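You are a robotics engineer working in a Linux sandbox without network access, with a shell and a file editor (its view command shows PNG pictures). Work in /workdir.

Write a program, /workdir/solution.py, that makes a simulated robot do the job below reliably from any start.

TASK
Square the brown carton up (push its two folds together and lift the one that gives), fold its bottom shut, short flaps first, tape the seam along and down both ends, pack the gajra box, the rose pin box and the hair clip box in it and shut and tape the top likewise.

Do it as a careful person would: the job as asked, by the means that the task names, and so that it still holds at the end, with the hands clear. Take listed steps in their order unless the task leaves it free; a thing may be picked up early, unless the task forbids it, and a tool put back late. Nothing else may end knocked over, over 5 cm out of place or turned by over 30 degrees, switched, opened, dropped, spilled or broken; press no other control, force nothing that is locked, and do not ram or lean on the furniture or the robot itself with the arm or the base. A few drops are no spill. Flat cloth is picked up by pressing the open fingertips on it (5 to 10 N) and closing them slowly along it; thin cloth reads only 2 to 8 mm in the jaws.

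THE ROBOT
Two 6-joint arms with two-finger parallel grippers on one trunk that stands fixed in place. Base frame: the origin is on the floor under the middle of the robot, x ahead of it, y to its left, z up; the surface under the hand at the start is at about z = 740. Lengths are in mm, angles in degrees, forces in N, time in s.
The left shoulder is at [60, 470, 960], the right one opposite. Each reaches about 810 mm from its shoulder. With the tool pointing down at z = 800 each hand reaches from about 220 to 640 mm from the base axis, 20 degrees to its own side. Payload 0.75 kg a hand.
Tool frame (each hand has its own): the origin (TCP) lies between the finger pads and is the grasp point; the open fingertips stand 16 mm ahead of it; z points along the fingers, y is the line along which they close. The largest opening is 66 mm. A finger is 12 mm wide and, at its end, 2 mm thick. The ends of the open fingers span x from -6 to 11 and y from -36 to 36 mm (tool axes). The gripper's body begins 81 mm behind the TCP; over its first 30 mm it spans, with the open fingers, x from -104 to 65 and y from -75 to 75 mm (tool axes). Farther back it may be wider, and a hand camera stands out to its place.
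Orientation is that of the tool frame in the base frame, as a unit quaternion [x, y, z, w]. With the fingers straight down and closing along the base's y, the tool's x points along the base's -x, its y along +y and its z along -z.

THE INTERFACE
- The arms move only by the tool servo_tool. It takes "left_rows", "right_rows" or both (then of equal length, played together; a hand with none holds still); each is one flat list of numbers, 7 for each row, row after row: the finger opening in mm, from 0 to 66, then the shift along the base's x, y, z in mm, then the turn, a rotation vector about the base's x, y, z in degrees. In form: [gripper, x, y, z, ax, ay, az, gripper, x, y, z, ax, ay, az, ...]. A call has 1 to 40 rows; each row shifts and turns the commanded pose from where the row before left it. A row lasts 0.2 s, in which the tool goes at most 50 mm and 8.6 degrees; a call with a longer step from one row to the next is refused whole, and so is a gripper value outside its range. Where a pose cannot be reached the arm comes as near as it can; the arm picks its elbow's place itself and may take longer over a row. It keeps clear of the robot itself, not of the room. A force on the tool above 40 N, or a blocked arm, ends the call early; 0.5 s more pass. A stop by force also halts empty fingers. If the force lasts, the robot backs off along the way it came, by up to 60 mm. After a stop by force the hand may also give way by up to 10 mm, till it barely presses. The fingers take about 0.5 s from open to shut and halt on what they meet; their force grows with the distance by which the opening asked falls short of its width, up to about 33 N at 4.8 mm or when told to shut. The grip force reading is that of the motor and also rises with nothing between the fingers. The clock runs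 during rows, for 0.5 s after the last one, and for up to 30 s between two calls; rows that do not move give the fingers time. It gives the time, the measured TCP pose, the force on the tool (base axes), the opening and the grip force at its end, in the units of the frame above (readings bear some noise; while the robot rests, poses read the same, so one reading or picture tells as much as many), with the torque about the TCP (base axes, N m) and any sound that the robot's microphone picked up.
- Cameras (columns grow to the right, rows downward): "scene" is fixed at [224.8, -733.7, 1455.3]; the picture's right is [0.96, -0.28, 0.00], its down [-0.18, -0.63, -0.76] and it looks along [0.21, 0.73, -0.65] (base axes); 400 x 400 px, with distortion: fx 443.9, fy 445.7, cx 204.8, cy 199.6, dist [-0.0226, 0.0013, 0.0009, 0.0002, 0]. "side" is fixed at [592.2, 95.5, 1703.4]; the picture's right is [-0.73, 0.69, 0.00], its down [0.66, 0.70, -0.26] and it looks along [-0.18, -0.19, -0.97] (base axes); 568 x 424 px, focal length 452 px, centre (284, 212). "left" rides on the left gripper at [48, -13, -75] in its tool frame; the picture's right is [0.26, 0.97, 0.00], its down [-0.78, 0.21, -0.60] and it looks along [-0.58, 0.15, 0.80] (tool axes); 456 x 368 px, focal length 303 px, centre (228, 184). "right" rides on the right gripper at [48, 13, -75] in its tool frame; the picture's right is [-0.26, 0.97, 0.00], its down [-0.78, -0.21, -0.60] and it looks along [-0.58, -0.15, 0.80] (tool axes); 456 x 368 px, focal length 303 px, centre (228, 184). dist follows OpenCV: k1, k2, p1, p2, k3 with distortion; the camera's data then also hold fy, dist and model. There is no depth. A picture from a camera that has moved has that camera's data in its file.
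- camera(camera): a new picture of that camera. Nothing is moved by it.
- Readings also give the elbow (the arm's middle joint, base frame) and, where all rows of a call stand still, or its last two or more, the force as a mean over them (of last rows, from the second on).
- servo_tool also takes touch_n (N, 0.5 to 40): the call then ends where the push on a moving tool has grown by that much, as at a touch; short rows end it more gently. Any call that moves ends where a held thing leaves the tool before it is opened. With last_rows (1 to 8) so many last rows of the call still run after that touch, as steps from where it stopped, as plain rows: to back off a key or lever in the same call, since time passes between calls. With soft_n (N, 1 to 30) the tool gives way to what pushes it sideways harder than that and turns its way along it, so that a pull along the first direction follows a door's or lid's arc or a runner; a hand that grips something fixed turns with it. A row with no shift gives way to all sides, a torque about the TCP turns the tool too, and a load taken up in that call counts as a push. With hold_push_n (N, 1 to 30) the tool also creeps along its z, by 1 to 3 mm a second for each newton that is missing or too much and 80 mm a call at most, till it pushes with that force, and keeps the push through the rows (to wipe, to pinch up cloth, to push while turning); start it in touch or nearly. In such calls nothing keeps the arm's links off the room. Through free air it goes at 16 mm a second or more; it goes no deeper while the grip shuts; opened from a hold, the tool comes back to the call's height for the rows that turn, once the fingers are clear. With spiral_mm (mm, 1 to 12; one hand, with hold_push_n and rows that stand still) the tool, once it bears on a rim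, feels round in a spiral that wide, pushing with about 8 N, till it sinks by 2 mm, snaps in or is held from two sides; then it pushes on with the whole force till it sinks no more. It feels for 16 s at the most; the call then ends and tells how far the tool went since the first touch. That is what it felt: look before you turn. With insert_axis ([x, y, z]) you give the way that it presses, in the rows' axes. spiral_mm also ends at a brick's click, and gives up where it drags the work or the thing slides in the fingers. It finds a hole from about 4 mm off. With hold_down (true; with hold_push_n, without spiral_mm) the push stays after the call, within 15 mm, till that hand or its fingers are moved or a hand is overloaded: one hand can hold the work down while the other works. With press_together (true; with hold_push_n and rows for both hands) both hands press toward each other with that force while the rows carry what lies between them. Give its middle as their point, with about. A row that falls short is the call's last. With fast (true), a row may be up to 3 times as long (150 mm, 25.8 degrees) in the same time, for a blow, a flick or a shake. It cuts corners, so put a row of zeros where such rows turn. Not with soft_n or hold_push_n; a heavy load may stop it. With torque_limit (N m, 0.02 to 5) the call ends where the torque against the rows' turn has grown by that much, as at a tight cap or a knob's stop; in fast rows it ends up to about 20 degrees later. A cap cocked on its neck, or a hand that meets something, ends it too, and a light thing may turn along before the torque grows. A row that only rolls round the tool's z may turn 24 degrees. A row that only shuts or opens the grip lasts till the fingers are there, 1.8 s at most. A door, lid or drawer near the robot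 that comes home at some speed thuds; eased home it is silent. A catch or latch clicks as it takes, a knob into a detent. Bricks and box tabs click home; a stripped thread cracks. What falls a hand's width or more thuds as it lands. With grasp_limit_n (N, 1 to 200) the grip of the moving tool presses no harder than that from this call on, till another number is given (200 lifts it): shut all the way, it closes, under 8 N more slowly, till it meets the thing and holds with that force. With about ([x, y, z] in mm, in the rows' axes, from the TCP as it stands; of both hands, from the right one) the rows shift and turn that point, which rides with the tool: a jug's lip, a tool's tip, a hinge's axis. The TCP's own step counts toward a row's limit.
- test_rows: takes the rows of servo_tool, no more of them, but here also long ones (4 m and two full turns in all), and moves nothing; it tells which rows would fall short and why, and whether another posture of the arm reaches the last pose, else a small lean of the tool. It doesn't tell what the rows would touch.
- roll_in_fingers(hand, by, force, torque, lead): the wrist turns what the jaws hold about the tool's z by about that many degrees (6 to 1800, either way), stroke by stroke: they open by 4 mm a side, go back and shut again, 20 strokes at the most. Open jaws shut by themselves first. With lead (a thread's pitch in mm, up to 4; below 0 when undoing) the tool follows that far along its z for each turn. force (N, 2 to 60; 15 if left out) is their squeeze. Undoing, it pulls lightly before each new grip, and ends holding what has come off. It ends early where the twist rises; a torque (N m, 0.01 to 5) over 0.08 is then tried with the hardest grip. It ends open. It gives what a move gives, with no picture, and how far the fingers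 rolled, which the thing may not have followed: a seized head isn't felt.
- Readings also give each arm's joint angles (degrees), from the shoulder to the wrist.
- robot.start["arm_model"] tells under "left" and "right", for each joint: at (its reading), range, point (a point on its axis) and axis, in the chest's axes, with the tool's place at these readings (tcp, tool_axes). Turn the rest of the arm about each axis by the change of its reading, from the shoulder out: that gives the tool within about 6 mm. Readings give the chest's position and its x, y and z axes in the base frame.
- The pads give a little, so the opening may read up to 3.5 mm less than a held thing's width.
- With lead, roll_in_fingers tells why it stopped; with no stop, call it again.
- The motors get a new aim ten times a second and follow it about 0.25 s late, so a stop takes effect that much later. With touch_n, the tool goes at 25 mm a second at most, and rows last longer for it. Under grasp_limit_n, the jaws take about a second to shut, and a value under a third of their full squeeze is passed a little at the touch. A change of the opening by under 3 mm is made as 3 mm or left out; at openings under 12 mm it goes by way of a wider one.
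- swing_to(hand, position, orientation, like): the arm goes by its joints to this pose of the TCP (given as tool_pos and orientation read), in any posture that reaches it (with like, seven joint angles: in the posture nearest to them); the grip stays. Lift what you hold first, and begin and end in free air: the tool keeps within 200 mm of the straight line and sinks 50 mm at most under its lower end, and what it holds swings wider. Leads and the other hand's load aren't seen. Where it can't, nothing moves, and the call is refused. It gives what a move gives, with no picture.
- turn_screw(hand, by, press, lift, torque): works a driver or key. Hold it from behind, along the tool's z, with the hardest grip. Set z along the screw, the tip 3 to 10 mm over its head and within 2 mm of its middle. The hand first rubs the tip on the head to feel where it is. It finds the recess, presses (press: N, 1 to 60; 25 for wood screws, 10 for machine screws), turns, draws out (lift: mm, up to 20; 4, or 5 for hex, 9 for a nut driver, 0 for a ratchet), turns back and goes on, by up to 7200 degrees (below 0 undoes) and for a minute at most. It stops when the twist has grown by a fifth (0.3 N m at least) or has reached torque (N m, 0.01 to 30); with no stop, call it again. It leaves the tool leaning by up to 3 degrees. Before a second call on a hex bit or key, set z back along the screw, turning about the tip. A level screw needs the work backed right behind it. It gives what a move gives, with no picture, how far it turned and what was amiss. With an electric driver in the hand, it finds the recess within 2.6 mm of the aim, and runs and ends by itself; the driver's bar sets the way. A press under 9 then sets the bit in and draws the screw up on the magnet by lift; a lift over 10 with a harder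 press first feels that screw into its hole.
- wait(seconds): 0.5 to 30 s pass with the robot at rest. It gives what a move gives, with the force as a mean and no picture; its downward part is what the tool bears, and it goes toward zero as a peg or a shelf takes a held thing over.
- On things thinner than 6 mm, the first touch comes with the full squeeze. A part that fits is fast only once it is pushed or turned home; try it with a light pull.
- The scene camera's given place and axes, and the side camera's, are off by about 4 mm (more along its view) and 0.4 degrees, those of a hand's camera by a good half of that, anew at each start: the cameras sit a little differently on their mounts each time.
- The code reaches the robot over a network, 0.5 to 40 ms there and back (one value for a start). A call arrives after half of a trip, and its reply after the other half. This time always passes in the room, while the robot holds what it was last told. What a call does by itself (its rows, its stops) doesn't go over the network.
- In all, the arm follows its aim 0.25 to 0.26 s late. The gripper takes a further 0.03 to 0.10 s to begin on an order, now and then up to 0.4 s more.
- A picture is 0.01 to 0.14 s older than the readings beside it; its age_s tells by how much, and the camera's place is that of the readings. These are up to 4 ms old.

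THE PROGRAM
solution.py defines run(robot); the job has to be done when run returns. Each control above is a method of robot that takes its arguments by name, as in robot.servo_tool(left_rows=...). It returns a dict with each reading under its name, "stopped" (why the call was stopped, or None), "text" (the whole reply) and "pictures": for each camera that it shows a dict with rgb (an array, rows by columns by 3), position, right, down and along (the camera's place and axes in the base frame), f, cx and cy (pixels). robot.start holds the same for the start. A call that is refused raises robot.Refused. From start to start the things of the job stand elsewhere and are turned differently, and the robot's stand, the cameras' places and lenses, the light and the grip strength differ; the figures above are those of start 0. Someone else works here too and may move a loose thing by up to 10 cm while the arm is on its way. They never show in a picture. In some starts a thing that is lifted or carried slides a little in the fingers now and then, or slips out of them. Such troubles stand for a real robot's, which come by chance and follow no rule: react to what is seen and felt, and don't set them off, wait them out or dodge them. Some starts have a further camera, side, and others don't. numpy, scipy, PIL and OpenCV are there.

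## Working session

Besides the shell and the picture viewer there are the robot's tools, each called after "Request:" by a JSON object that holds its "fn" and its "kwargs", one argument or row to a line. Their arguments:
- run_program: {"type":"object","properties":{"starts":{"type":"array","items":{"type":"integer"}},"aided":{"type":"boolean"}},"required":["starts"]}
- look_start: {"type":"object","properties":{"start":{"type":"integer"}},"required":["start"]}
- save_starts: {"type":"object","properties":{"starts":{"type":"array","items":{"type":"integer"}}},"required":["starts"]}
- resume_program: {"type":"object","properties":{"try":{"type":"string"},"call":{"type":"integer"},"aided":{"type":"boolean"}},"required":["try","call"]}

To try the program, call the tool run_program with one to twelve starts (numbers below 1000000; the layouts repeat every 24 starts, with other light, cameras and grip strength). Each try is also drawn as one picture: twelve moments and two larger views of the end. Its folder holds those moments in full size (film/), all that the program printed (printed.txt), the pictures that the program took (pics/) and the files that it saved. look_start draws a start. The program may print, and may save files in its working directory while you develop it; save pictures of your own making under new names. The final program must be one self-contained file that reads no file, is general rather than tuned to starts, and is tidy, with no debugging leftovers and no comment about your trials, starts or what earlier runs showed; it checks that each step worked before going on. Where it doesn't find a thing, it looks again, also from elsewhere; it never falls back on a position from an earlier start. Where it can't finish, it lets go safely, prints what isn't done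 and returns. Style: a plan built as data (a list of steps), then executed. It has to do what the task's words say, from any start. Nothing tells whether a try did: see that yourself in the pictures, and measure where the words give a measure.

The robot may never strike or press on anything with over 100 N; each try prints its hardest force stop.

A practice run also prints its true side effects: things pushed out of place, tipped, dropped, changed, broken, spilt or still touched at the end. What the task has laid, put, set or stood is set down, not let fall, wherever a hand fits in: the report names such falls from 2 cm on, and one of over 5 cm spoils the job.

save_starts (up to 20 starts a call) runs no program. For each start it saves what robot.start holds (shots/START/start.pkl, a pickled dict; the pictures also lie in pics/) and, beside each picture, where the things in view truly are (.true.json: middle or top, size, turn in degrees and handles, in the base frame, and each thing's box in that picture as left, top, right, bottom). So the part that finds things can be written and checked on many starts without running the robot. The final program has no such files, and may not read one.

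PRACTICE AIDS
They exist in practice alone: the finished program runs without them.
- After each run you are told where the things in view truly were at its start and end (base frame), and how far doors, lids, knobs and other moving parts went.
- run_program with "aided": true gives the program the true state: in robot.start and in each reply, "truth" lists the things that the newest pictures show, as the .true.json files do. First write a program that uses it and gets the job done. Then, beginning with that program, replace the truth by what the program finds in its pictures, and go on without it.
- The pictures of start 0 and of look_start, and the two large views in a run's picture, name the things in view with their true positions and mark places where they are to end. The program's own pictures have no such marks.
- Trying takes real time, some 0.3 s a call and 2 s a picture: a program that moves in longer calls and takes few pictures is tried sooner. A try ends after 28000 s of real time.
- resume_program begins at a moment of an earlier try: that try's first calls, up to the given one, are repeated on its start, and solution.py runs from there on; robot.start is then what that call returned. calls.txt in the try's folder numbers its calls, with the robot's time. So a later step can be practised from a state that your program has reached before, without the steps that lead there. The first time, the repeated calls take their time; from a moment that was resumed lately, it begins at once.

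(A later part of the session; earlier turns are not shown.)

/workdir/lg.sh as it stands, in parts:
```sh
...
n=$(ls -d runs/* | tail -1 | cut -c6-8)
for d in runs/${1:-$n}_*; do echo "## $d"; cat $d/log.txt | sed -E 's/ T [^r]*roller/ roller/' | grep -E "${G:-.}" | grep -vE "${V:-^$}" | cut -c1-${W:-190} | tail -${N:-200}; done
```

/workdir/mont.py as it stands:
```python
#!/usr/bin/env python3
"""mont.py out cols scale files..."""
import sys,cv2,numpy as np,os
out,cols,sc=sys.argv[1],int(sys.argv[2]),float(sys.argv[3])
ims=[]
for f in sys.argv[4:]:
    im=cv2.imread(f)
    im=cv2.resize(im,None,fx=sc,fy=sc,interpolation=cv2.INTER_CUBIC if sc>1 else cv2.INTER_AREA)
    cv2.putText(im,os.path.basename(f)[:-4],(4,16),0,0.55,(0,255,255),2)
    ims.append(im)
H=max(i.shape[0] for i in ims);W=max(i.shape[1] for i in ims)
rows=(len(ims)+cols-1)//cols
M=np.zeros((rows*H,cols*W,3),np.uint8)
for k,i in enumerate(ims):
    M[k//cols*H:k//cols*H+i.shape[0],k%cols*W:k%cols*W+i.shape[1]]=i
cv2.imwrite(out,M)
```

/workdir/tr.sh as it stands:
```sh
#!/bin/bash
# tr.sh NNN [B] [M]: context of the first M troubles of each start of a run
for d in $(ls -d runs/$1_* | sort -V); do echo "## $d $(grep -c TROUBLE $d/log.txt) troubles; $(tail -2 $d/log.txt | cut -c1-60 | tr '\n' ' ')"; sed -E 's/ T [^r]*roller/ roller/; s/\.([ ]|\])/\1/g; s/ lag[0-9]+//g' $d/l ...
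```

Request:
{"fn": "run_program", "kwargs": {
  "starts": [6,7,9,10,11,14,15,17],
  "aided": true
}}

```text
start 6: the program ran to its end; ended at 1408 s after 581 calls; force stops 0; side effects: none; picture: runs/102_start6/film.png
truly, at the start (base frame, mm): gajra box middle [390.0, 175.0, 758.0], turned 152.0 degrees; brown carton inside top [332.0, -82.0, 813.0], turned -60.0 degrees; rose pin box middle [699.0, 173.0, 755.0], turned -49.0 degrees; hair clip box middle [523.0, 91.0, 757.0], turned 48.0 degrees; brown carton left bottom flap middle [284.0, -75.0, 748.0], turned to 0.0 degrees (shut 90.0, open 0.0); brown carton front bottom flap middle [296.0, -103.0, 742.0], turned to 0.0 degrees (shut 90.0, open 0.0); brown carton left wall middle [351.0, -36.0, 748.0], turned to 2.0 degrees (shut 90.0, open 0.0); brown carton back bottom flap middle [366.0, -224.0, 751.0], turned to 0.0 degrees (shut 90.0, open 0.0); brown carton back wall middle [437.0, -183.0, 751.0], turned to 178.0 degrees (shut 90.0, open 0.0); brown carton left top flap middle [418.0, 3.0, 748.0], turned to 0.0 degrees (shut 90.0, open 0.0); brown carton front top flap middle [436.0, -21.0, 742.0], turned to 0.0 degrees (shut 90.0, open 0.0); brown carton right bottom flap middle [385.0, -248.0, 744.0], turned to -0.0 degrees (shut 90.0, open 0.0); brown carton right wall middle [452.0, -209.0, 744.0], turned to 2.0 degrees (shut 90.0, open 0.0); brown carton back top flap middle [507.0, -142.0, 751.0], turned to 0.0 degrees (shut 90.0, open 0.0); brown carton right top flap middle [519.0, -170.0, 744.0], turned to -0.0 degrees (shut 90.0, open 0.0); red tape gun middle [441.0, -393.0, 769.0], turned -1.0 degrees
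truly, at the end (base frame, mm): brown carton middle [356.0, -87.0, 787.0], turned 163.0 degrees; silk kerchief middle [463.0, -641.0, 765.0], its own corners [[355.0, -660.0, 804.0], [375.0, -545.0, 740.0], [603.0, -679.0, 741.0], [513.0, -765.0, 776.0]], 27% lying open; red tape gun middle [442.0, -395.0, 769.0], turned -3.0 degrees; brown carton back top flap middle [386.0, 17.0, 833.0], turned to 90.3 degrees (shut 90.0, open 0.0); brown carton back wall middle [396.0, 51.0, 787.0], turned to 90.9 degrees (shut 90.0, open 0.0)
truly, parts that move: brown carton left bottom flap turns from 90 (shut) to 0 (open) degrees: 0 at the start, -0.4 to 132.8 on the way, 89.7 at the end; brown carton front bottom flap turns from 90 (shut) to 0 (open) degrees: 0 at the start, -0.8 to 90.3 on the way, 90 at the end; brown carton left wall turns from 90 (shut) to 0 (open) degrees: 2 at the start, 2 to 135 on the way, 89.1 at the end; brown carton back bottom flap turns from 90 (shut) to 0 (open) degrees: 0 at the start, 0 to 90.3 on the way, 90 at the end; brown carton back wall turns from 90 (shut) to 0 (open) degrees: 178 at the start, 45 to 178 on the way, 90.9 at the end; brown carton left top flap turns from 90 (shut) to 0 (open) degrees: 0 at the start, 0 to 127.2 on the way, 90 at the end; brown carton front top flap turns from 90 (shut) to 0 (open) degrees: 0 at the start, -1 to 90.3 on the way, 90.2 at the end; brown carton right bottom flap turns from 90 (shut) to 0 (open) degrees: -0 at the start, -0.2 to 138 on the way, 89.9 at the end

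start 7: the program ran to its end; ended at 1363 s after 579 calls; force stops 0; side effects: none; picture: runs/102_start7/film.png
truly, at the start (base frame, mm): gajra box middle [349.0, 160.0, 758.0], turned -168.0 degrees; brown carton inside top [370.0, -97.0, 813.0], turned -70.0 degrees; rose pin box middle [494.0, 107.0, 755.0], turned 159.0 degrees; hair clip box middle [644.0, 159.0, 757.0], turned -176.0 degrees; brown carton back bottom flap middle [379.0, -243.0, 751.0], turned to 0.0 degrees (shut 90.0, open 0.0); brown carton back wall middle [456.0, -215.0, 751.0], turned to 178.0 degrees (shut 90.0, open 0.0); brown carton front bottom flap middle [331.0, -112.0, 742.0], turned to 0.0 degrees (shut 90.0, open 0.0); brown carton left bottom flap middle [324.0, -82.0, 748.0], turned to 0.0 degrees (shut 90.0, open 0.0); brown carton left wall middle [396.0, -55.0, 748.0], turned to 2.0 degrees (shut 90.0, open 0.0); brown carton back top flap middle [532.0, -186.0, 751.0], turned to 0.0 degrees (shut 90.0, open 0.0); brown carton front top flap middle [483.0, -55.0, 742.0], turned to 0.0 degrees (shut 90.0, open 0.0); brown carton left top flap middle [469.0, -28.0, 748.0], turned to 0.0 degrees (shut 90.0, open 0.0); red tape gun middle [446.0, -442.0, 769.0], turned -2.0 degrees; carton leaflet middle [709.0, -131.0, 873.0], turned -84.0 degrees
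truly, at the end (base frame, mm): brown carton middle [355.0, -85.0, 787.0], turned 161.0 degrees; silk kerchief middle [463.0, -641.0, 765.0], its own corners [[355.0, -660.0, 804.0], [375.0, -545.0, 740.0], [603.0, -679.0, 741.0], [513.0, -765.0, 776.0]], 27% lying open; red tape gun middle [451.0, -448.0, 769.0], turned -10.0 degrees
truly, parts that move: brown carton back bottom flap turns from 90 (shut) to 0 (open) degrees: 0 at the start, -0.4 to 90.4 on the way, 90 at the end; brown carton back wall turns from 90 (shut) to 0 (open) degrees: 178 at the start, 45 to 178 on the way, 90.5 at the end; brown carton front bottom flap turns from 90 (shut) to 0 (open) degrees: 0 at the start, -0.9 to 90.3 on the way, 90 at the end; brown carton left bottom flap turns from 90 (shut) to 0 (open) degrees: 0 at the start, 0 to 135.6 on the way, 89.7 at the end; brown carton left wall turns from 90 (shut) to 0 (open) degrees: 2 at the start, 2 to 135 on the way, 89.5 at the end; brown carton back top flap turns from 90 (shut) to 0 (open) degrees: 0 at the start, -113.5 to 90.3 on the way, 90.3 at the end; brown carton front top flap turns from 90 (shut) to 0 (open) degrees: 0 at the start, -1 to 90.3 on the way, 90.1 at the end; brown carton left top flap turns from 90 (shut) to 0 (open) degrees: 0 at the start, -0.4 to 122.2 on the way, 90 at the end

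start 9: the program ran to its end; ended at 1580 s after 741 calls; force stops 0; side effects: carton back top is still touched; carton front top is still touched; tape gun is still touched; picture: runs/102_start9/film.png
truly, at the start (base frame, mm): gajra box middle [383.0, 162.0, 758.0], turned -173.0 degrees; brown carton inside top [386.0, -122.0, 813.0], turned -102.0 degrees; rose pin box middle [500.0, 33.0, 755.0], turned -174.0 degrees; hair clip box middle [626.0, 151.0, 757.0], turned -68.0 degrees; brown carton left bottom flap middle [355.0, -85.0, 748.0], turned to 0.0 degrees (shut 90.0, open 0.0); brown carton front bottom flap middle [345.0, -113.0, 742.0], turned to 0.0 degrees (shut 90.0, open 0.0); brown carton back bottom flap middle [315.0, -250.0, 751.0], turned to 0.0 degrees (shut 90.0, open 0.0); brown carton left wall middle [431.0, -101.0, 748.0], turned to 2.0 degrees (shut 90.0, open 0.0); brown carton back wall middle [394.0, -268.0, 751.0], turned to 178.0 degrees (shut 90.0, open 0.0); brown carton right bottom flap middle [312.0, -280.0, 744.0], turned to -0.0 degrees (shut 90.0, open 0.0); brown carton right wall middle [388.0, -297.0, 744.0], turned to 2.0 degrees (shut 90.0, open 0.0); brown carton left top flap middle [506.0, -118.0, 748.0], turned to 0.0 degrees (shut 90.0, open 0.0); brown carton front top flap middle [504.0, -148.0, 742.0], turned to 0.0 degrees (shut 90.0, open 0.0); brown carton back top flap middle [474.0, -285.0, 751.0], turned to 0.0 degrees (shut 90.0, open 0.0); brown carton right top flap middle [463.0, -314.0, 744.0], turned to -0.0 degrees (shut 90.0, open 0.0)
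truly, at the end (base frame, mm): brown carton middle [349.0, -86.0, 787.0], turned 164.0 degrees; gajra box middle [427.0, -40.0, 765.0], turned 70.0 degrees; brown carton right top flap middle [306.0, 3.0, 829.0], turned to 90.0 degrees (shut 90.0, open 0.0); brown carton right wall middle [272.0, 12.0, 787.0], turned to 89.4 degrees (shut 90.0, open 0.0); red tape gun middle [510.0, -28.0, 1049.0], turned -41.0 degrees; brown carton back top flap middle [379.0, 18.0, 833.0], turned to 90.3 degrees (shut 90.0, open 0.0); brown carton front top flap middle [359.0, -51.0, 833.0], turned to 90.3 degrees (shut 90.0, open 0.0); brown carton back wall middle [389.0, 53.0, 787.0], turned to 90.6 degrees (shut 90.0, open 0.0); brown carton left top flap middle [433.0, -35.0, 829.0], turned to 90.0 degrees (shut 90.0, open 0.0); brown carton left wall middle [467.0, -45.0, 787.0], turned to 89.4 degrees (shut 90.0, open 0.0); carton leaflet middle [716.0, -156.0, 873.0], turned -91.0 degrees
truly, parts that move: brown carton left bottom flap turns from 90 (shut) to 0 (open) degrees: 0 at the start, 0 to 135.5 on the way, 89.7 at the end; brown carton front bottom flap turns from 90 (shut) to 0 (open) degrees: 0 at the start, 0 to 90.4 on the way, 90 at the end; brown carton back bottom flap turns from 90 (shut) to 0 (open) degrees: 0 at the start, -2.1 to 90.3 on the way, 90 at the end; brown carton left wall turns from 90 (shut) to 0 (open) degrees: 2 at the start, 2 to 135 on the way, 89.4 at the end; brown carton back wall turns from 90 (shut) to 0 (open) degrees: 178 at the start, 45 to 178 on the way, 90.6 at the end; brown carton right bottom flap turns from 90 (shut) to 0 (open) degrees: -0 at the start, -0 to 132.6 on the way, 89.8 at the end; brown carton right wall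 turns from 90 (shut) to 0 (open) degrees: 2 at the start, 2 to 135 on the way, 89.4 at the end; brown carton left top flap turns from 90 (shut) to 0 (open) degrees: 0 at the start, 0 to 126.1 on the way, 90 at the end

start 10: the program ran to its end; ended at 783 s after 319 calls; force stops 1, the hardest at 46 N; side effects: carton back bottom is still touched; picture: runs/102_start10/film.png
truly, at the start (base frame, mm): brown carton middle [443.0, -66.0, 742.0], turned -90.0 degrees; gajra box middle [342.0, 102.0, 758.0], turned -2.0 degrees; brown carton inside top [403.0, -66.0, 813.0], turned -90.0 degrees; rose pin box middle [405.0, 202.0, 755.0], turned 43.0 degrees; hair clip box middle [633.0, 141.0, 757.0], turned 63.0 degrees; brown carton left bottom flap middle [366.0, -36.0, 748.0], turned to 0.0 degrees (shut 90.0, open 0.0); brown carton front bottom flap middle [362.0, -66.0, 742.0], turned to 0.0 degrees (shut 90.0, open 0.0); brown carton back bottom flap middle [362.0, -206.0, 751.0], turned to 0.0 degrees (shut 90.0, open 0.0); brown carton left wall middle [443.0, -36.0, 748.0], turned to 2.0 degrees (shut 90.0, open 0.0); brown carton back wall middle [443.0, -206.0, 751.0], turned to 178.0 degrees (shut 90.0, open 0.0); brown carton right bottom flap middle [366.0, -236.0, 744.0], turned to -0.0 degrees (shut 90.0, open 0.0); brown carton right wall middle [443.0, -236.0, 744.0], turned to 2.0 degrees (shut 90.0, open 0.0); brown carton left top flap middle [520.0, -36.0, 748.0], turned to 0.0 degrees (shut 90.0, open 0.0); brown carton front top flap middle [524.0, -66.0, 742.0], turned to 0.0 degrees (shut 90.0, open 0.0); brown carton back top flap middle [524.0, -206.0, 751.0], turned to 0.0 degrees (shut 90.0, open 0.0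); brown carton right top flap middle [520.0, -236.0, 744.0], turned to -0.0 degrees (shut 90.0, open 0.0)
truly, at the end (base frame, mm): brown carton middle [342.0, -89.0, 856.0], turned -18.0 degrees; gajra box middle [297.0, 206.0, 758.0], turned 90.0 degrees; brown carton inside top [365.0, -21.0, 896.0], turned -18.0 degrees; rose pin box middle [396.0, 240.0, 755.0], turned -180.0 degrees; hair clip box middle [567.0, 178.0, 757.0], turned 63.0 degrees; brown carton left bottom flap middle [304.0, -3.0, 898.0], turned to 90.0 degrees (shut 90.0, open 0.0); brown carton left wall middle [270.0, 10.0, 856.0], turned to 87.8 degrees (shut 90.0, open 0.0); red tape gun middle [698.0, -566.0, 769.0], turned 70.0 degrees; brown carton front bottom flap middle [353.0, -56.0, 902.0], turned to 90.3 degrees (shut 90.0, open 0.0); brown carton back bottom flap middle [381.0, 12.0, 902.0], turned to 90.3 degrees (shut 90.0, open 0.0); brown carton back wall middle [392.0, 45.0, 856.0], turned to 92.2 degrees (shut 90.0, open 0.0); brown carton left top flap middle [270.0, 10.0, 779.0], turned to -0.0 degrees (shut 90.0, open 0.0); brown carton right bottom flap middle [430.0, -41.0, 898.0], turned to 90.0 degrees (shut 90.0, open 0.0); brown carton front top flap middle [342.0, -90.0, 775.0], turned to -1.3 degrees (shut 90.0, open 0.0); silk kerchief middle [463.0, -641.0, 765.0], its own corners [[354.0, -659.0, 803.0], [375.0, -545.0, 740.0], [598.0, -686.0, 741.0], [513.0, -765.0, 776.0]], 27% lying open; brown carton right wall middle [464.0, -54.0, 856.0], turned to 87.8 degrees (shut 90.0, open 0.0)
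truly, parts that move: brown carton left bottom flap turns from 90 (shut) to 0 (open) degrees: 0 at the start, -0.1 to 136.7 on the way, 90 at the end; brown carton front bottom flap turns from 90 (shut) to 0 (open) degrees: 0 at the start, -0.7 to 90.4 on the way, 90.3 at the end; brown carton back bottom flap turns from 90 (shut) to 0 (open) degrees: 0 at the start, -0.1 to 90.4 on the way, 90.3 at the end; brown carton left wall turns from 90 (shut) to 0 (open) degrees: 2 at the start, 2 to 135 on the way, 87.8 at the end; brown carton back wall turns from 90 (shut) to 0 (open) degrees: 178 at the start, 45 to 178 on the way, 92.2 at the end; brown carton right bottom flap turns from 90 (shut) to 0 (open) degrees: -0 at the start, -0 to 134.1 on the way, 90 at the end; brown carton right wall turns from 90 (shut) to 0 (open) degrees: 2 at the start, 2 to 135 on the way, 87.8 at the end; brown carton left top flap turns from 90 (shut) to 0 (open) degrees: 0 at the start, 0 to 0 on the way, -0 at the end

start 11: the program ran to its end; ended at 1939 s after 835 calls; force stops 0; side effects: none; picture: runs/102_start11/film.png
truly, at the start (base frame, mm): gajra box middle [345.0, 148.0, 758.0], turned -106.0 degrees; brown carton inside top [424.0, -106.0, 813.0], turned -111.0 degrees; rose pin box middle [517.0, 125.0, 755.0], turned -121.0 degrees; hair clip box middle [658.0, 160.0, 757.0], turned 8.0 degrees; brown carton back bottom flap middle [336.0, -222.0, 751.0], turned to 0.0 degrees (shut 90.0, open 0.0); brown carton right bottom flap middle [329.0, -251.0, 744.0], turned to -0.0 degrees (shut 90.0, open 0.0); brown carton front bottom flap middle [385.0, -91.0, 742.0], turned to 0.0 degrees (shut 90.0, open 0.0); brown carton back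 wall middle [412.0, -251.0, 751.0], turned to 178.0 degrees (shut 90.0, open 0.0); brown carton left bottom flap middle [399.0, -64.0, 748.0], turned to 0.0 degrees (shut 90.0, open 0.0); brown carton right wall middle [401.0, -279.0, 744.0], turned to 2.0 degrees (shut 90.0, open 0.0); brown carton left wall middle [472.0, -91.0, 748.0], turned to 2.0 degrees (shut 90.0, open 0.0); brown carton back top flap middle [488.0, -279.0, 751.0], turned to 0.0 degrees (shut 90.0, open 0.0); brown carton right top flap middle [474.0, -306.0, 744.0], turned to -0.0 degrees (shut 90.0, open 0.0); brown carton front top flap middle [537.0, -148.0, 742.0], turned to 0.0 degrees (shut 90.0, open 0.0); brown carton left top flap middle [544.0, -119.0, 748.0], turned to 0.0 degrees (shut 90.0, open 0.0)
truly, at the end (base frame, mm): brown carton middle [373.0, -86.0, 787.0], turned 165.0 degrees; silk kerchief middle [463.0, -691.0, 765.0], its own corners [[355.0, -710.0, 804.0], [375.0, -595.0, 740.0], [603.0, -729.0, 741.0], [513.0, -815.0, 776.0]], 27% lying open; brown carton back top flap middle [398.0, 19.0, 833.0], turned to 90.3 degrees (shut 90.0, open 0.0); brown carton back wall middle [408.0, 54.0, 787.0], turned to 91.1 degrees (shut 90.0, open 0.0); brown carton right top flap middle [327.0, 2.0, 829.0], turned to 90.0 degrees (shut 90.0, open 0.0)
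truly, parts that move: brown carton back bottom flap turns from 90 (shut) to 0 (open) degrees: 0 at the start, -1.1 to 90.4 on the way, 90 at the end; brown carton right bottom flap turns from 90 (shut) to 0 (open) degrees: -0 at the start, -0.3 to 133.4 on the way, 89.7 at the end; brown carton front bottom flap turns from 90 (shut) to 0 (open) degrees: 0 at the start, -0.1 to 90.4 on the way, 90 at the end; brown carton back wall turns from 90 (shut) to 0 (open) degrees: 178 at the start, 45 to 178 on the way, 91.1 at the end; brown carton left bottom flap turns from 90 (shut) to 0 (open) degrees: 0 at the start, 0 to 132.3 on the way, 89.7 at the end; brown carton right wall turns from 90 (shut) to 0 (open) degrees: 2 at the start, 2 to 135 on the way, 88.9 at the end; brown carton left wall turns from 90 (shut) to 0 (open) degrees: 2 at the start, 2 to 135 on the way, 88.9 at the end; brown carton back top flap turns from 90 (shut) to 0 (open) degrees: 0 at the start, -116.8 to 90.3 on the way, 90.3 at the end

start 14: the program ran to its end; ended at 384 s after 170 calls; force stops 0; side effects: none; picture: runs/102_start14/film.png
truly, at the start (base frame, mm): brown carton middle [397.0, -129.0, 742.0], turned -90.0 degrees; gajra box middle [297.0, 59.0, 758.0], turned 108.0 degrees; brown carton inside top [358.0, -129.0, 813.0], turned -90.0 degrees; rose pin box middle [520.0, 185.0, 755.0], turned 10.0 degrees; hair clip box middle [429.0, 52.0, 757.0], turned -49.0 degrees; brown carton left bottom flap middle [320.0, -99.0, 748.0], turned to 0.0 degrees (shut 90.0, open 0.0); brown carton front bottom flap middle [316.0, -129.0, 742.0], turned to 0.0 degrees (shut 90.0, open 0.0); brown carton left wall middle [397.0, -99.0, 748.0],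 turned to 2.0 degrees (shut 90.0, open 0.0); brown carton back bottom flap middle [315.0, -269.0, 751.0], turned to 0.0 degrees (shut 90.0, open 0.0); brown carton back wall middle [396.0, -269.0, 751.0], turned to 178.0 degrees (shut 90.0, open 0.0); brown carton right bottom flap middle [319.0, -299.0, 744.0], turned to -0.0 degrees (shut 90.0, open 0.0); brown carton left top flap middle [475.0, -100.0, 748.0], turned to 0.0 degrees (shut 90.0, open 0.0); brown carton right wall middle [396.0, -300.0, 744.0], turned to 2.0 degrees (shut 90.0, open 0.0); brown carton front top flap middle [478.0, -130.0, 742.0], turned to 0.0 degrees (shut 90.0, open 0.0); brown carton back top flap middle [478.0, -270.0, 751.0], turned to 0.0 degrees (shut 90.0, open 0.0); carton leaflet middle [630.0, -96.0, 873.0], turned -85.0 degrees
truly, at the end (base frame, mm): brown carton middle [385.0, -120.0, 742.0], turned -77.0 degrees; gajra box middle [270.0, 190.0, 758.0], turned -180.0 degrees; brown carton inside top [347.0, -128.0, 813.0], turned -77.0 degrees; rose pin box middle [520.0, 185.0, 755.0], turned 10.0 degrees; hair clip box middle [400.0, 192.0, 757.0], turned 0.0 degrees; red tape gun middle [416.0, -469.0, 769.0], turned 14.0 degrees; brown carton right bottom flap middle [348.0, -303.0, 744.0], turned to 0.1 degrees (shut 90.0, open 0.0); brown carton back bottom flap middle [338.0, -274.0, 750.0], turned to 0.3 degrees (shut 90.0, open 0.0); brown carton right wall middle [424.0, -285.0, 744.0], turned to 2.0 degrees (shut 90.0, open 0.0); silk kerchief middle [413.0, -691.0, 765.0], its own corners [[305.0, -710.0, 804.0], [325.0, -595.0, 740.0], [553.0, -729.0, 741.0], [463.0, -815.0, 776.0]], 27% lying open; brown carton back wall middle [417.0, -256.0, 751.0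], turned to 178.0 degrees (shut 90.0, open 0.0); brown carton right top flap middle [499.0, -268.0, 744.0], turned to 0.1 degrees (shut 90.0, open 0.0); brown carton back top flap middle [496.0, -237.0, 750.0], turned to 0.3 degrees (shut 90.0, open 0.0)
truly, parts that move: brown carton left bottom flap turns from 90 (shut) to 0 (open) degrees: 0 at the start, 0 to 0.4 on the way, 0.3 at the end; brown carton front bottom flap turns from 90 (shut) to 0 (open) degrees: 0 at the start, 0 to 0.1 on the way, 0 at the end; brown carton left wall turns from 90 (shut) to 0 (open) degrees: 2 at the start, 2 to 2 on the way, 2 at the end; brown carton back bottom flap turns from 90 (shut) to 0 (open) degrees: 0 at the start, 0 to 0.3 on the way, 0.3 at the end; brown carton back wall turns from 90 (shut) to 0 (open) degrees: 178 at the start, 178 to 178 on the way, 178 at the end; brown carton right bottom flap turns from 90 (shut) to 0 (open) degrees: -0 at the start, -0 to 0.1 on the way, 0.1 at the end; brown carton left top flap turns from 90 (shut) to 0 (open) degrees: 0 at the start, 0 to 0.2 on the way, 0.2 at the end; brown carton right wall turns from 90 (shut) to 0 (open) degrees: 2 at the start, 2 to 2 on the way, 2 at the end

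start 15: the program ran to its end; ended at 1398 s after 608 calls; force stops 0; side effects: none; picture: runs/102_start15/film.png
truly, at the start (base frame, mm): brown carton middle [416.0, -93.0, 742.0], turned -71.0 degrees; gajra box middle [318.0, 163.0, 758.0], turned -73.0 degrees; brown carton inside top [379.0, -106.0, 813.0], turned -71.0 degrees; rose pin box middle [449.0, 147.0, 755.0], turned 49.0 degrees; hair clip box middle [685.0, 144.0, 757.0], turned 45.0 degrees; brown carton left bottom flap middle [333.0, -90.0, 748.0], turned to 0.0 degrees (shut 90.0, open 0.0); brown carton front bottom flap middle [339.0, -119.0, 742.0], turned to 0.0 degrees (shut 90.0, open 0.0); brown carton back bottom flap middle [384.0, -252.0, 751.0], turned to 0.0 degrees (shut 90.0, open 0.0); brown carton left wall middle [407.0, -65.0, 748.0], turned to 2.0 degrees (shut 90.0, open 0.0); brown carton back wall middle [461.0, -226.0, 751.0], turned to 178.0 degrees (shut 90.0, open 0.0); brown carton left top flap middle [480.0, -40.0, 748.0], turned to 0.0 degrees (shut 90.0, open 0.0); brown carton front top flap middle [493.0, -67.0, 742.0], turned to 0.0 degrees (shut 90.0, open 0.0); brown carton back top flap middle [538.0, -200.0, 751.0], turned to 0.0 degrees (shut 90.0, open 0.0); red tape gun middle [440.0, -410.0, 769.0], turned 3.0 degrees
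truly, at the end (base frame, mm): brown carton middle [350.0, -90.0, 787.0], turned 162.0 degrees; red tape gun middle [439.0, -427.0, 769.0], turned -2.0 degrees; brown carton front top flap middle [362.0, -56.0, 833.0], turned to 90.2 degrees (shut 90.0, open 0.0); silk kerchief middle [463.0, -641.0, 765.0], its own corners [[355.0, -660.0, 804.0], [375.0, -545.0, 740.0], [603.0, -679.0, 741.0], [513.0, -765.0, 776.0]], 27% lying open; brown carton left top flap middle [436.0, -42.0, 829.0], turned to 90.0 degrees (shut 90.0, open 0.0)
truly, parts that move: brown carton left bottom flap turns from 90 (shut) to 0 (open) degrees: 0 at the start, -0.1 to 134 on the way, 89.7 at the end; brown carton front bottom flap turns from 90 (shut) to 0 (open) degrees: 0 at the start, -0.2 to 90.3 on the way, 90 at the end; brown carton back bottom flap turns from 90 (shut) to 0 (open) degrees: 0 at the start, -0.9 to 90.3 on the way, 90 at the end; brown carton left wall turns from 90 (shut) to 0 (open) degrees: 2 at the start, 2 to 135 on the way, 89.9 at the end; brown carton back wall turns from 90 (shut) to 0 (open) degrees: 178 at the start, 45 to 178 on the way, 90.1 at the end; brown carton left top flap turns from 90 (shut) to 0 (open) degrees: 0 at the start, 0 to 128.6 on the way, 90 at the end; brown carton front top flap turns from 90 (shut) to 0 (open) degrees: 0 at the start, -1.1 to 90.3 on the way, 90.2 at the end; brown carton back top flap turns from 90 (shut) to 0 (open) degrees: 0 at the start, -112.2 to 90.3 on the way, 90.3 at the end

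start 17: the program ran to its end; ended at 1406 s after 616 calls; force stops 0; side effects: carton back top is still touched; carton front top is still touched; picture: runs/102_start17/film.png
truly, at the start (base frame, mm): brown carton middle [424.0, -127.0, 742.0], turned -61.0 degrees; gajra box middle [380.0, 127.0, 758.0], turned 101.0 degrees; brown carton inside top [389.0, -146.0, 813.0], turned -61.0 degrees; rose pin box middle [528.0, 96.0, 755.0], turned -76.0 degrees; hair clip box middle [674.0, 127.0, 757.0], turned -154.0 degrees; brown carton left bottom flap middle [341.0, -138.0, 748.0], turned to 0.0 degrees (shut 90.0, open 0.0); brown carton front bottom flap middle [353.0, -166.0, 742.0], turned to 0.0 degrees (shut 90.0, open 0.0); brown carton left wall middle [409.0, -100.0, 748.0], turned to 2.0 degrees (shut 90.0, open 0.0); brown carton left top flap middle [477.0, -63.0, 748.0], turned to 0.0 degrees (shut 90.0, open 0.0); brown carton back bottom flap middle [421.0, -288.0, 751.0], turned to 0.0 degrees (shut 90.0, open 0.0); brown carton front top flap middle [495.0, -87.0, 742.0], turned to 0.0 degrees (shut 90.0, open 0.0); brown carton back wall middle [492.0, -249.0, 751.0], turned to 178.0 degrees (shut 90.0, open 0.0); brown carton back top flap middle [563.0, -209.0, 751.0], turned to 0.0 degrees (shut 90.0, open 0.0)
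truly, at the end (base frame, mm): brown carton middle [374.0, -88.0, 787.0], turned 158.0 degrees; brown carton right top flap middle [339.0, 4.0, 829.0], turned to 89.6 degrees (shut 90.0, open 0.0); brown carton right wall middle [306.0, 17.0, 787.0], turned to 89.4 degrees (shut 90.0, open 0.0); brown carton front top flap middle [387.0, -55.0, 835.0], turned to 87.5 degrees (shut 90.0, open 0.0); brown carton back top flap middle [413.0, 13.0, 834.0], turned to 88.2 degrees (shut 90.0, open 0.0); brown carton back wall middle [426.0, 46.0, 787.0], turned to 90.6 degrees (shut 90.0, open 0.0); brown carton left top flap middle [462.0, -46.0, 829.0], turned to 89.5 degrees (shut 90.0, open 0.0); brown carton left wall middle [495.0, -59.0, 787.0], turned to 89.4 degrees (shut 90.0, open 0.0)
truly, parts that move: brown carton left bottom flap turns from 90 (shut) to 0 (open) degrees: 0 at the start, -0.2 to 135.4 on the way, 89.7 at the end; brown carton front bottom flap turns from 90 (shut) to 0 (open) degrees: 0 at the start, 0 to 90.4 on the way, 90 at the end; brown carton left wall turns from 90 (shut) to 0 (open) degrees: 2 at the start, 2 to 135 on the way, 89.4 at the end; brown carton left top flap turns from 90 (shut) to 0 (open) degrees: 0 at the start, -0.1 to 129.2 on the way, 89.5 at the end; brown carton back bottom flap turns from 90 (shut) to 0 (open) degrees: 0 at the start, -1.2 to 90.3 on the way, 90 at the end; brown carton front top flap turns from 90 (shut) to 0 (open) degrees: 0 at the start, -1.6 to 90.4 on the way, 87.5 at the end; brown carton back wall turns from 90 (shut) to 0 (open) degrees: 178 at the start, 45 to 178 on the way, 90.6 at the end; brown carton back top flap turns from 90 (shut) to 0 (open) degrees: 0 at the start, -115.8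 to 90.3 on the way, 88.2 at the end
```

```bash
cd /workdir; ./tr.sh 102 7 2
```

```text
## runs/102_start6 1 troubles; == END [1408|581] T 376,-18,164 sh91 f90,90,90,90 real 2377s 
  table 250,273 leaflet 638,-132 carton 398,-122,-60 sh2 T 402,-123,-60 sh2 [0 0 0 0 0 0] [0 0 0 0 0 0]
== 1 calibrate  [9|4] T 402,-123,-60 sh2
  table 250,272 leaflet 638,-132 carton 400,-122,-60 sh2 T 402,-123,-60 sh2 [ 1.4  0.2 -0.2 -2.9 -0.5  0.8] [-2   0.2  0   4.1  1.3 -2.4]
== 2 find_stance  [111|40] T 402,-123,-60 sh2
== 3 clear_table  [111|40] T 402,-123,-60 sh2
== 4 slide_flat  [169|66] T 402,-123,-60 sh2
== 5 squeeze_open  [197|75] T 420,-113,-84 sh2
!! TROUBLE ['squeeze_open:1336']
   [249|96] T 419,-138,-78 sh2
Trying to square the carton up: the carton did not open.
## runs/102_start7 0 troubles; == END [1363|579] T 380,-15,162 sh90 f90,90,90,90 real 2409s 
## runs/102_start9 3 troubles; [1580|741] L[291 6 841] e[-2 2 -1] F[0 1 21] g66 R[498 5 108 real 3167s 
  nose 0,-4 sw3 380,-17,163 sh90 f90,90,90,90 roller[-58 -19 50] lean14 sw-5 tw2 rel[-0 -16 0] in[-182 37 -24]
  roll_top (-8, -60, -120) 0 rips 0 g22
  roll_top (-8, -60, -120) 18 rips 0 g22
   HEARD snap
  roll_top (-8, -60, -120) -18 rips 1 g22
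  roll_top (-8, -60, -120) 36 rips 0 g22
  roll_top (-8, -60, -120) -36 rips 0 g22
!! TROUBLE ['tack_seam:1676', 'until_taped:1664']
   [1187|531] L[302 4 841] e[-2 1 -1] F[-1 0 18] g66 R[507 4 1088] e[3 -1 -2] F[0 0 -6] g22 roller[-110 17 64] lean10 sw-5 tw2 rel[-1 -16 1] in[-182 37 -24]
Trying to shut and tape the top: the tape does not stick to the seam's far half.
--
  nose -0,-5 sw5 372,-17,165 sh90 f90,90,90,90 roller[-58 -19 46] lean14 sw-4 tw1 rel[ 0 -11 0] in[-181 37 -23]
  roll_top (-8, -60, -120) 0 rips 0 g22
  roll_top (-8, -60, -120) 18 rips 0 g22
   HEARD snap
  roll_top (-8, -60, -120) -18 rips 1 g22
  roll_top (-8, -60, -120) 36 rips 0 g22
  roll_top (-8, -60, -120) -36 rips 0 g22
!! TROUBLE ['tack_seam:1676', 'until_taped:1664']
   [1391|643] L[296 6 841] e[-3 0 -1] F[-1 0 20] g66 R[498 6 1085] e[4 0 -3] F[0 1 -6] g22 roller[-112 18 61] lean11 sw-4 tw2 rel[ 0 -11 1] in[-181 37 -24]
Trying to shut and tape the top: the tape does not stick to the seam's far half.
## runs/102_start10 3 troubles; [783|319] L[285 -2 908] e[-9 -1 3] F[-1 1 2] g66 R[649 -599  real 1273s 
  roll_top (-8, -60, -120) 0 rips 3 g22
   HEARD snap
  roll_top (-8, -60, -120) 18 rips 0 g22
   HEARD snap
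  roll_top (-8, -60, -120) -18 rips 1 g22
  roll_top (-8, -60, -120) 36 rips 0 g22
  roll_top (-8, -60, -120) -36 rips 0 g22
!! TROUBLE ['tack_seam:1676', 'until_taped:1664']
   [633|247] L[290 -5 908] e[-1 0 2] F[1 -2 21] g66 R[490 -9 1130] e[3 -3 -1] F[0 0 -6] g22 roller[-114 39 43] lean11 sw2 tw-3 rel[ 0 -21 1] in[-178 36 -20]
Trying to shut and tape the bottom: the tape does not stick to the seam's far half.
== 10 shut_long_flaps  [674|261] T 363,-25,161 sh88 f90,90,90,90
== 11 tack_seam  [702|274] L[284 -6 908] e[-7 -2 2] F[-2 -1 23] g66 T 364,-22,161 sh88 f90,90,90,90
  gun red t 464,-430,16 err 6,0,2
  moved? Gun share 0.79 area 5739 d 2
   HEARD thud
   STOPPED stopped in row 32 (right hand): the held thing left the tool; the commanded pose is now the measured one
!! TROUBLE ['tack_seam:1670', 'take_gun:1556', 'glide:959', 'must:954']
   [726|285] L[284 -6 908] e[-7 -2 3] F[-1 1 2] g66 R[594 -422 1219] e[0 0 0] F[-1 -1 0] g0 T 364,-23,161 sh88 f90,90,90,90
Trying to shut and tape the bottom: stopped in row 32 (right hand): the held thing left the tool.
## runs/102_start11 2 troubles; == END [1939|835] T 390,-16,166 sh91 f90,90,90,90 real 3559s 
  roll_top (-8, -60, -120) 0 rips 3 g22
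  roll_top (-8, -60, -120) 18 rips 0 g22
   HEARD snap rip
   HEARD snap
  roll_top (-8, -60, -120) -18 rips 2 g22
  roll_top (-8, -60, -120) 36 rips 0 g22
  roll_top (-8, -60, -120) -36 rips 0 g22
!! TROUBLE ['tack_seam:1676', 'until_taped:1664']
   [552|215] L[282 -1 909] e[-2 -2 4] F[0 -1 22] g66 R[483 3 1138] e[3 2 -6] F[0 1 -7] g22 roller[-121 34 36] lean12 sw-2 tw-1 rel[-0 -2 0] in[-197 27 -20]
Trying to shut and tape the bottom: the tape does not stick to the seam's far half.
--
   HEARD snap rip
  roll_top (-42, 10, 60, 118) 18 rips 5 g22
   HEARD snap
  roll_top (-42, 10, 60, 118) 36 rips 0 g22
  roll_top (-42, 10, 60, 118) 0 rips 0 g22
  roll_top (-42, 10, 60, 118) 54 rips 0 g22
  roll_top (-42, 10, 60, 118) -18 rips 0 g22
!! TROUBLE ['tape_seam:1687', 'until_taped:1664']
   [1626|695] L[389 35 842] e[-3 1 1] F[0 -1 26] g50 R[267 53 1084] e[-1 -2 -4] F[0 1 -7] g22 roller[112 18 41] lean12 sw1 tw2 rel[-0 2 -0] in[-200 27 -20]
Trying to shut and tape the top: the tape does not stick to the seam's near half.
## runs/102_start14 3 troubles; [383|170] T 401,-188,-77 sh2 real 499s 
  table 206,226 leaflet 537,-99 carton 396,-194,-90 sh2 T 396,-199,-90 sh2 [0 0 0 0 0 0] [0 0 0 0 0 0]
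== 1 calibrate  [7|4] T 396,-199,-90 sh2
  table 204,221 leaflet 534,-105 carton 395,-203,-91 sh2 T 396,-199,-90 sh2 [ 0.5 -0.4  0.1  0.2 -0.2 -1.5] [-0.2  0.4 -0.2 -1.2  1.9  2.8]
== 2 find_stance  [102|37] T 396,-199,-90 sh2
== 3 clear_table  [102|37] T 396,-199,-90 sh2
== 4 slide_flat  [164|63] T 396,-199,-90 sh2
== 5 squeeze_open  [186|72] T 398,-160,-83 sh2
!! TROUBLE ['squeeze_open:1336']
   [236|93] T 398,-181,-76 sh2
Trying to square the carton up: the carton did not open.
== 2 find_stance  [242|97] T 398,-181,-76 sh2
== 3 clear_table  [242|99] T 398,-181,-76 sh2
== 4 slide_flat  [242|101] T 398,-181,-76 sh2
== 5 squeeze_open  [265|110] T 400,-160,-84 sh2
   STOPPED stopped in row 33 (right hand): the arm was blocked; the commanded pose is now the measured one
!! TROUBLE ['squeeze_open:1327', 'must:954']
   [292|124] L[380 13 742] e[0 0 0] F[-2 3 6] g0 R[430 -275 866] e[0 0 0] F[1 -3 0] g60 T 407,-143,-81 sh2
Trying to square the carton up: stopped in row 33 (right hand): the arm was blocked.
## runs/102_start15 1 troubles; == END [1398|608] T 376,-20,163 sh90 f90,90,90,90 real 2433s 
== 19 hand_over hair  [844|340] T 368,-230,164 sh90 f0,-0,-0,-64
== 20 pack hair  1 [872|356] T 368,-230,164 sh90 f0,-0,-0,-64
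  close right hair  330,11,138 err 6,-6,-2
== 21 hand_over rose  [911|373] T 368,-230,164 sh90 f0,-0,-0,-64
  close left rose pin box None
== 22 pack rose  0 [943|394] T 368,-230,164 sh90 f0,-0,-0,-64
   STOPPED stopped in row 6 (right hand): the held thing left the tool; the commanded pose is now the measured one
!! TROUBLE ['pack:1822', 'take_box:1195', 'must:954']
   [959|402] R[312 20 800] e[0 0 0] F[1 1 0] g8 T 368,-230,164 sh90 f0,-0,-0,-64
Trying to pack the rose pin box: stopped in row 6 (right hand): the held thing left the tool.
## runs/102_start17 3 troubles; [1406|616] L[324 8 841] e[-3 2 -1] F[-2 3 6] g66 R[594 -422  real 2545s 
== 24 fold_short_flap far [974|400] T 405,-238,163 sh90 f73,0,0,-65
== 25 raise_flap  [1004|412] T 415,-239,162 sh90 f73,0,74,-65
  moved? Carton share 0.88 area 67719 d 6
== 26 shut_long_flaps  [1063|432] T 415,-28,157 sh90 f73,0,74,-10
== 27 tack_seam  [1116|456] L[342 6 839] e[-2 2 -3] F[1 1 17] g66 T 413,-24,157 sh90 f90,90,90,90
  moved? Gun share 0.80 area 6286 d 7
   STOPPED stopped in row 14 (right hand): the held thing left the tool; the commanded pose is now the measured one
!! TROUBLE ['tack_seam:1670', 'take_gun:1555', 'must:954']
   [1133|466] L[342 5 841] e[-2 1 -1] F[-2 3 6] g66 R[463 -512 904] e[0 0 0] F[0 0 -1] g0 T 413,-24,157 sh90 f90,87,90,88
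Trying to shut and tape the top: stopped in row 14 (right hand): the held thing left the tool.
--
  nose -2,-12 sw-6 406,-22,158 sh91 f90,90,90,90 roller[-63 -8 39] lean13 sw0 tw-0 rel[ 0 -17 1] in[-181 34 -27]
  nose 2,-2 sw-6 406,-22,158 sh91 f90,90,90,90 roller[-66 -12 49] lean14 sw-1 tw1 rel[-1 -17 1] in[-182 34 -27]
  roll_top (-8, -60, -120) 0 rips 0 g22
  roll_top (-8, -60, -120) 18 rips 0 g22
  roll_top (-8, -60, -120) -18 rips 0 g22
  roll_top (-8, -60, -120) 36 rips 0 g22
  roll_top (-8, -60, -120) -36 rips 0 g22
!! TROUBLE ['tack_seam:1676', 'until_taped:1664']
   [1316|576] L[332 9 839] e[-1 2 -3] F[0 0 18] g66 R[532 -16 1089] e[1 -3 -1] F[0 0 -6] g22 roller[-120 25 63] lean11 sw1 tw-6 rel[-0 -17 0] in[-182 33 -27]
Trying to shut and tape the top: the tape does not stick to the seam's far half.
```

View /workdir/runs/102_start7/film.png

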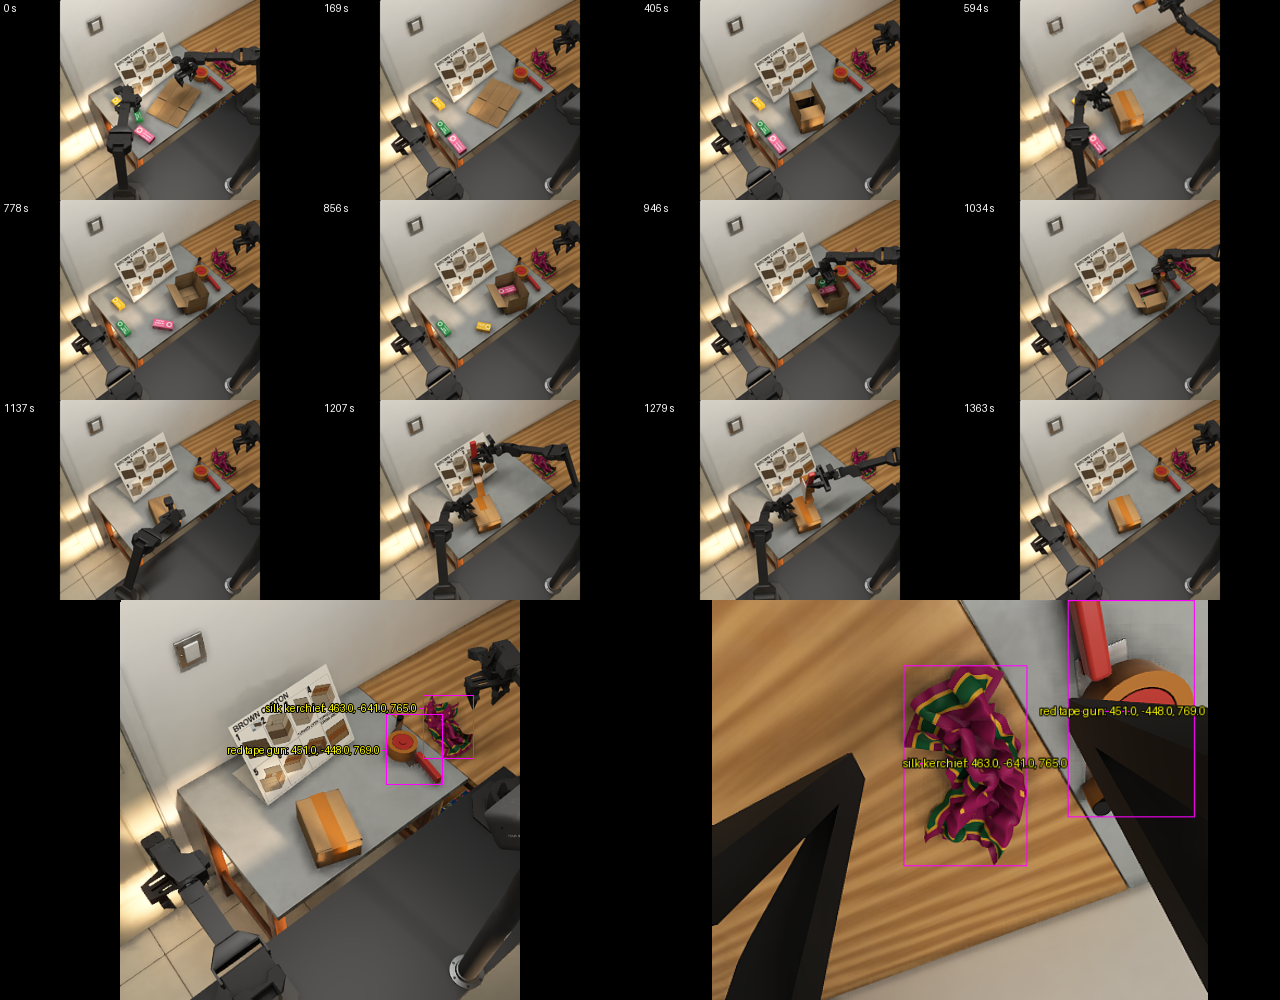

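```bash
cd /workdir && for s in 6 7 9 10 11 15 17; do echo "# $s"; grep -E "nose|roll_(top|wall)|== (11|27)|left the tool;" runs/102_start$s/log.txt | sed -E 's/.*roller\[ ?([^]]*)\].*rel\[[^ ]* +([^ ]+).*in\[([^]]*)\].*/N(\1)/; s/ *roll_top \(-8[^)]*\)/F/; s/ *roll_top \(-42[^)]*\)/T/; s/ *roll_wall /W/; s/ rips /:/; s/ g[0-9]+$//; s/== ([0-9]+).*/\n\1/; s/.*left the tool.*/DROP/; s/\.//g; s/False/0/' | tr '\n' ' ' | sed -E 's/ (11|27) /\n\1 /g'; echo; done; python3 mont.py /tmp/a.png 3 1 $(ls runs/102_start9/pics/*_left.png | tail -1) $(ls runs/102_start17/pics/*_left.png | tail -2 | head -1) $(ls runs/102_start10/pics/*_side.png | tail -3 | head -1) $(ls runs/102_start17/pics/*_side.png | tail -1) $(ls runs/102_start11/pics/*_side.png | tail -1) $(ls runs/102_start9/pics/*_side.png | tail -1)
```

```text
# 6

11 N(-64 -24 52) N(-62 0 31) F 0:4 T 0:6 W-1 0:2 W1 0:2 
27 N(-58 -30 56) N(-59 -0 51) F 0:4 T 0:6 W-1 0:2 W1 0:2 
# 7

11 N(-64
27 47) N(-64 -0 27) F 0:4 T 0:6 W-1 0:2 W1 0:2 
27 N(-63 -27 51) N(-64 -13 45) F 0:4 T 0:6 W-1 0:0 W-1 18:0 W-1 -18:2 W1 -18:2 
# 9

11 N(-59
27 46) N(-62 -7 31) F 0:4 T 0:6 W-1 0:2 W1 0:2 
27 N(-56 21 46) N(-58 -19 50) F 0:0 F 18:0 F -18:1 F 36:0 F -36:0 
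27 N(-57 4 49) N(-58 -19 46) F 0:0 F 18:0 F -18:1 F 36:0 F -36:0 
27 N(-59 -0 47) N(-59 -22 47) F 0:0 F 18:0 F -18:2 F 36:0 F -36:0 
# 10
DROP 
11 N(-59 40 50) N(-64 -2 26) F 0:3 F 18:0 F -18:1 F 36:0 F -36:0 
11 DROP 
11 
# 11

11 N(-73 -13 38) N(-75 0 28) F 0:3 F 18:0 F -18:2 F 36:0 F -36:0 
11 N(-77 -38 34) N(-80 -1 27) F 0:4 T 0:7 W-1 0:2 W1 0:0 W1 18:0 W1 -18:0 W1 36:0 W1 -36:2 
27 N(-67 -27 45) N(-68 6 49) N(-69 10 41) F 0:1 F 18:4 T 18:5 T 36:0 T 0:0 T 54:0 T -18:0 
27 N(-69 -35 49) N(-70 2 49) T 0:6 W-1 0:1 W-1 18:2 W1 18:2 
# 15

11 N(-66 1 47) N(-65 2 32) F 0:4 T 0:6 W-1 0:2 W1 0:2 DROP 
27 N(-67 -10 46) N(-68 1 43) F 0:4 T 0:6 W-1 0:0 W-1 18:2 W1 18:2 
# 17

11 N(-62 0 45) N(-61 1 31) F 0:4 T 0:6 W-1 0:2 W1 0:2 
27 DROP 
27 N(-67 23 48) N(-63 -8 39) N(-66 -12 49) F 0:0 F 18:0 F -18:0 F 36:0 F -36:0 
27 DROP 
```

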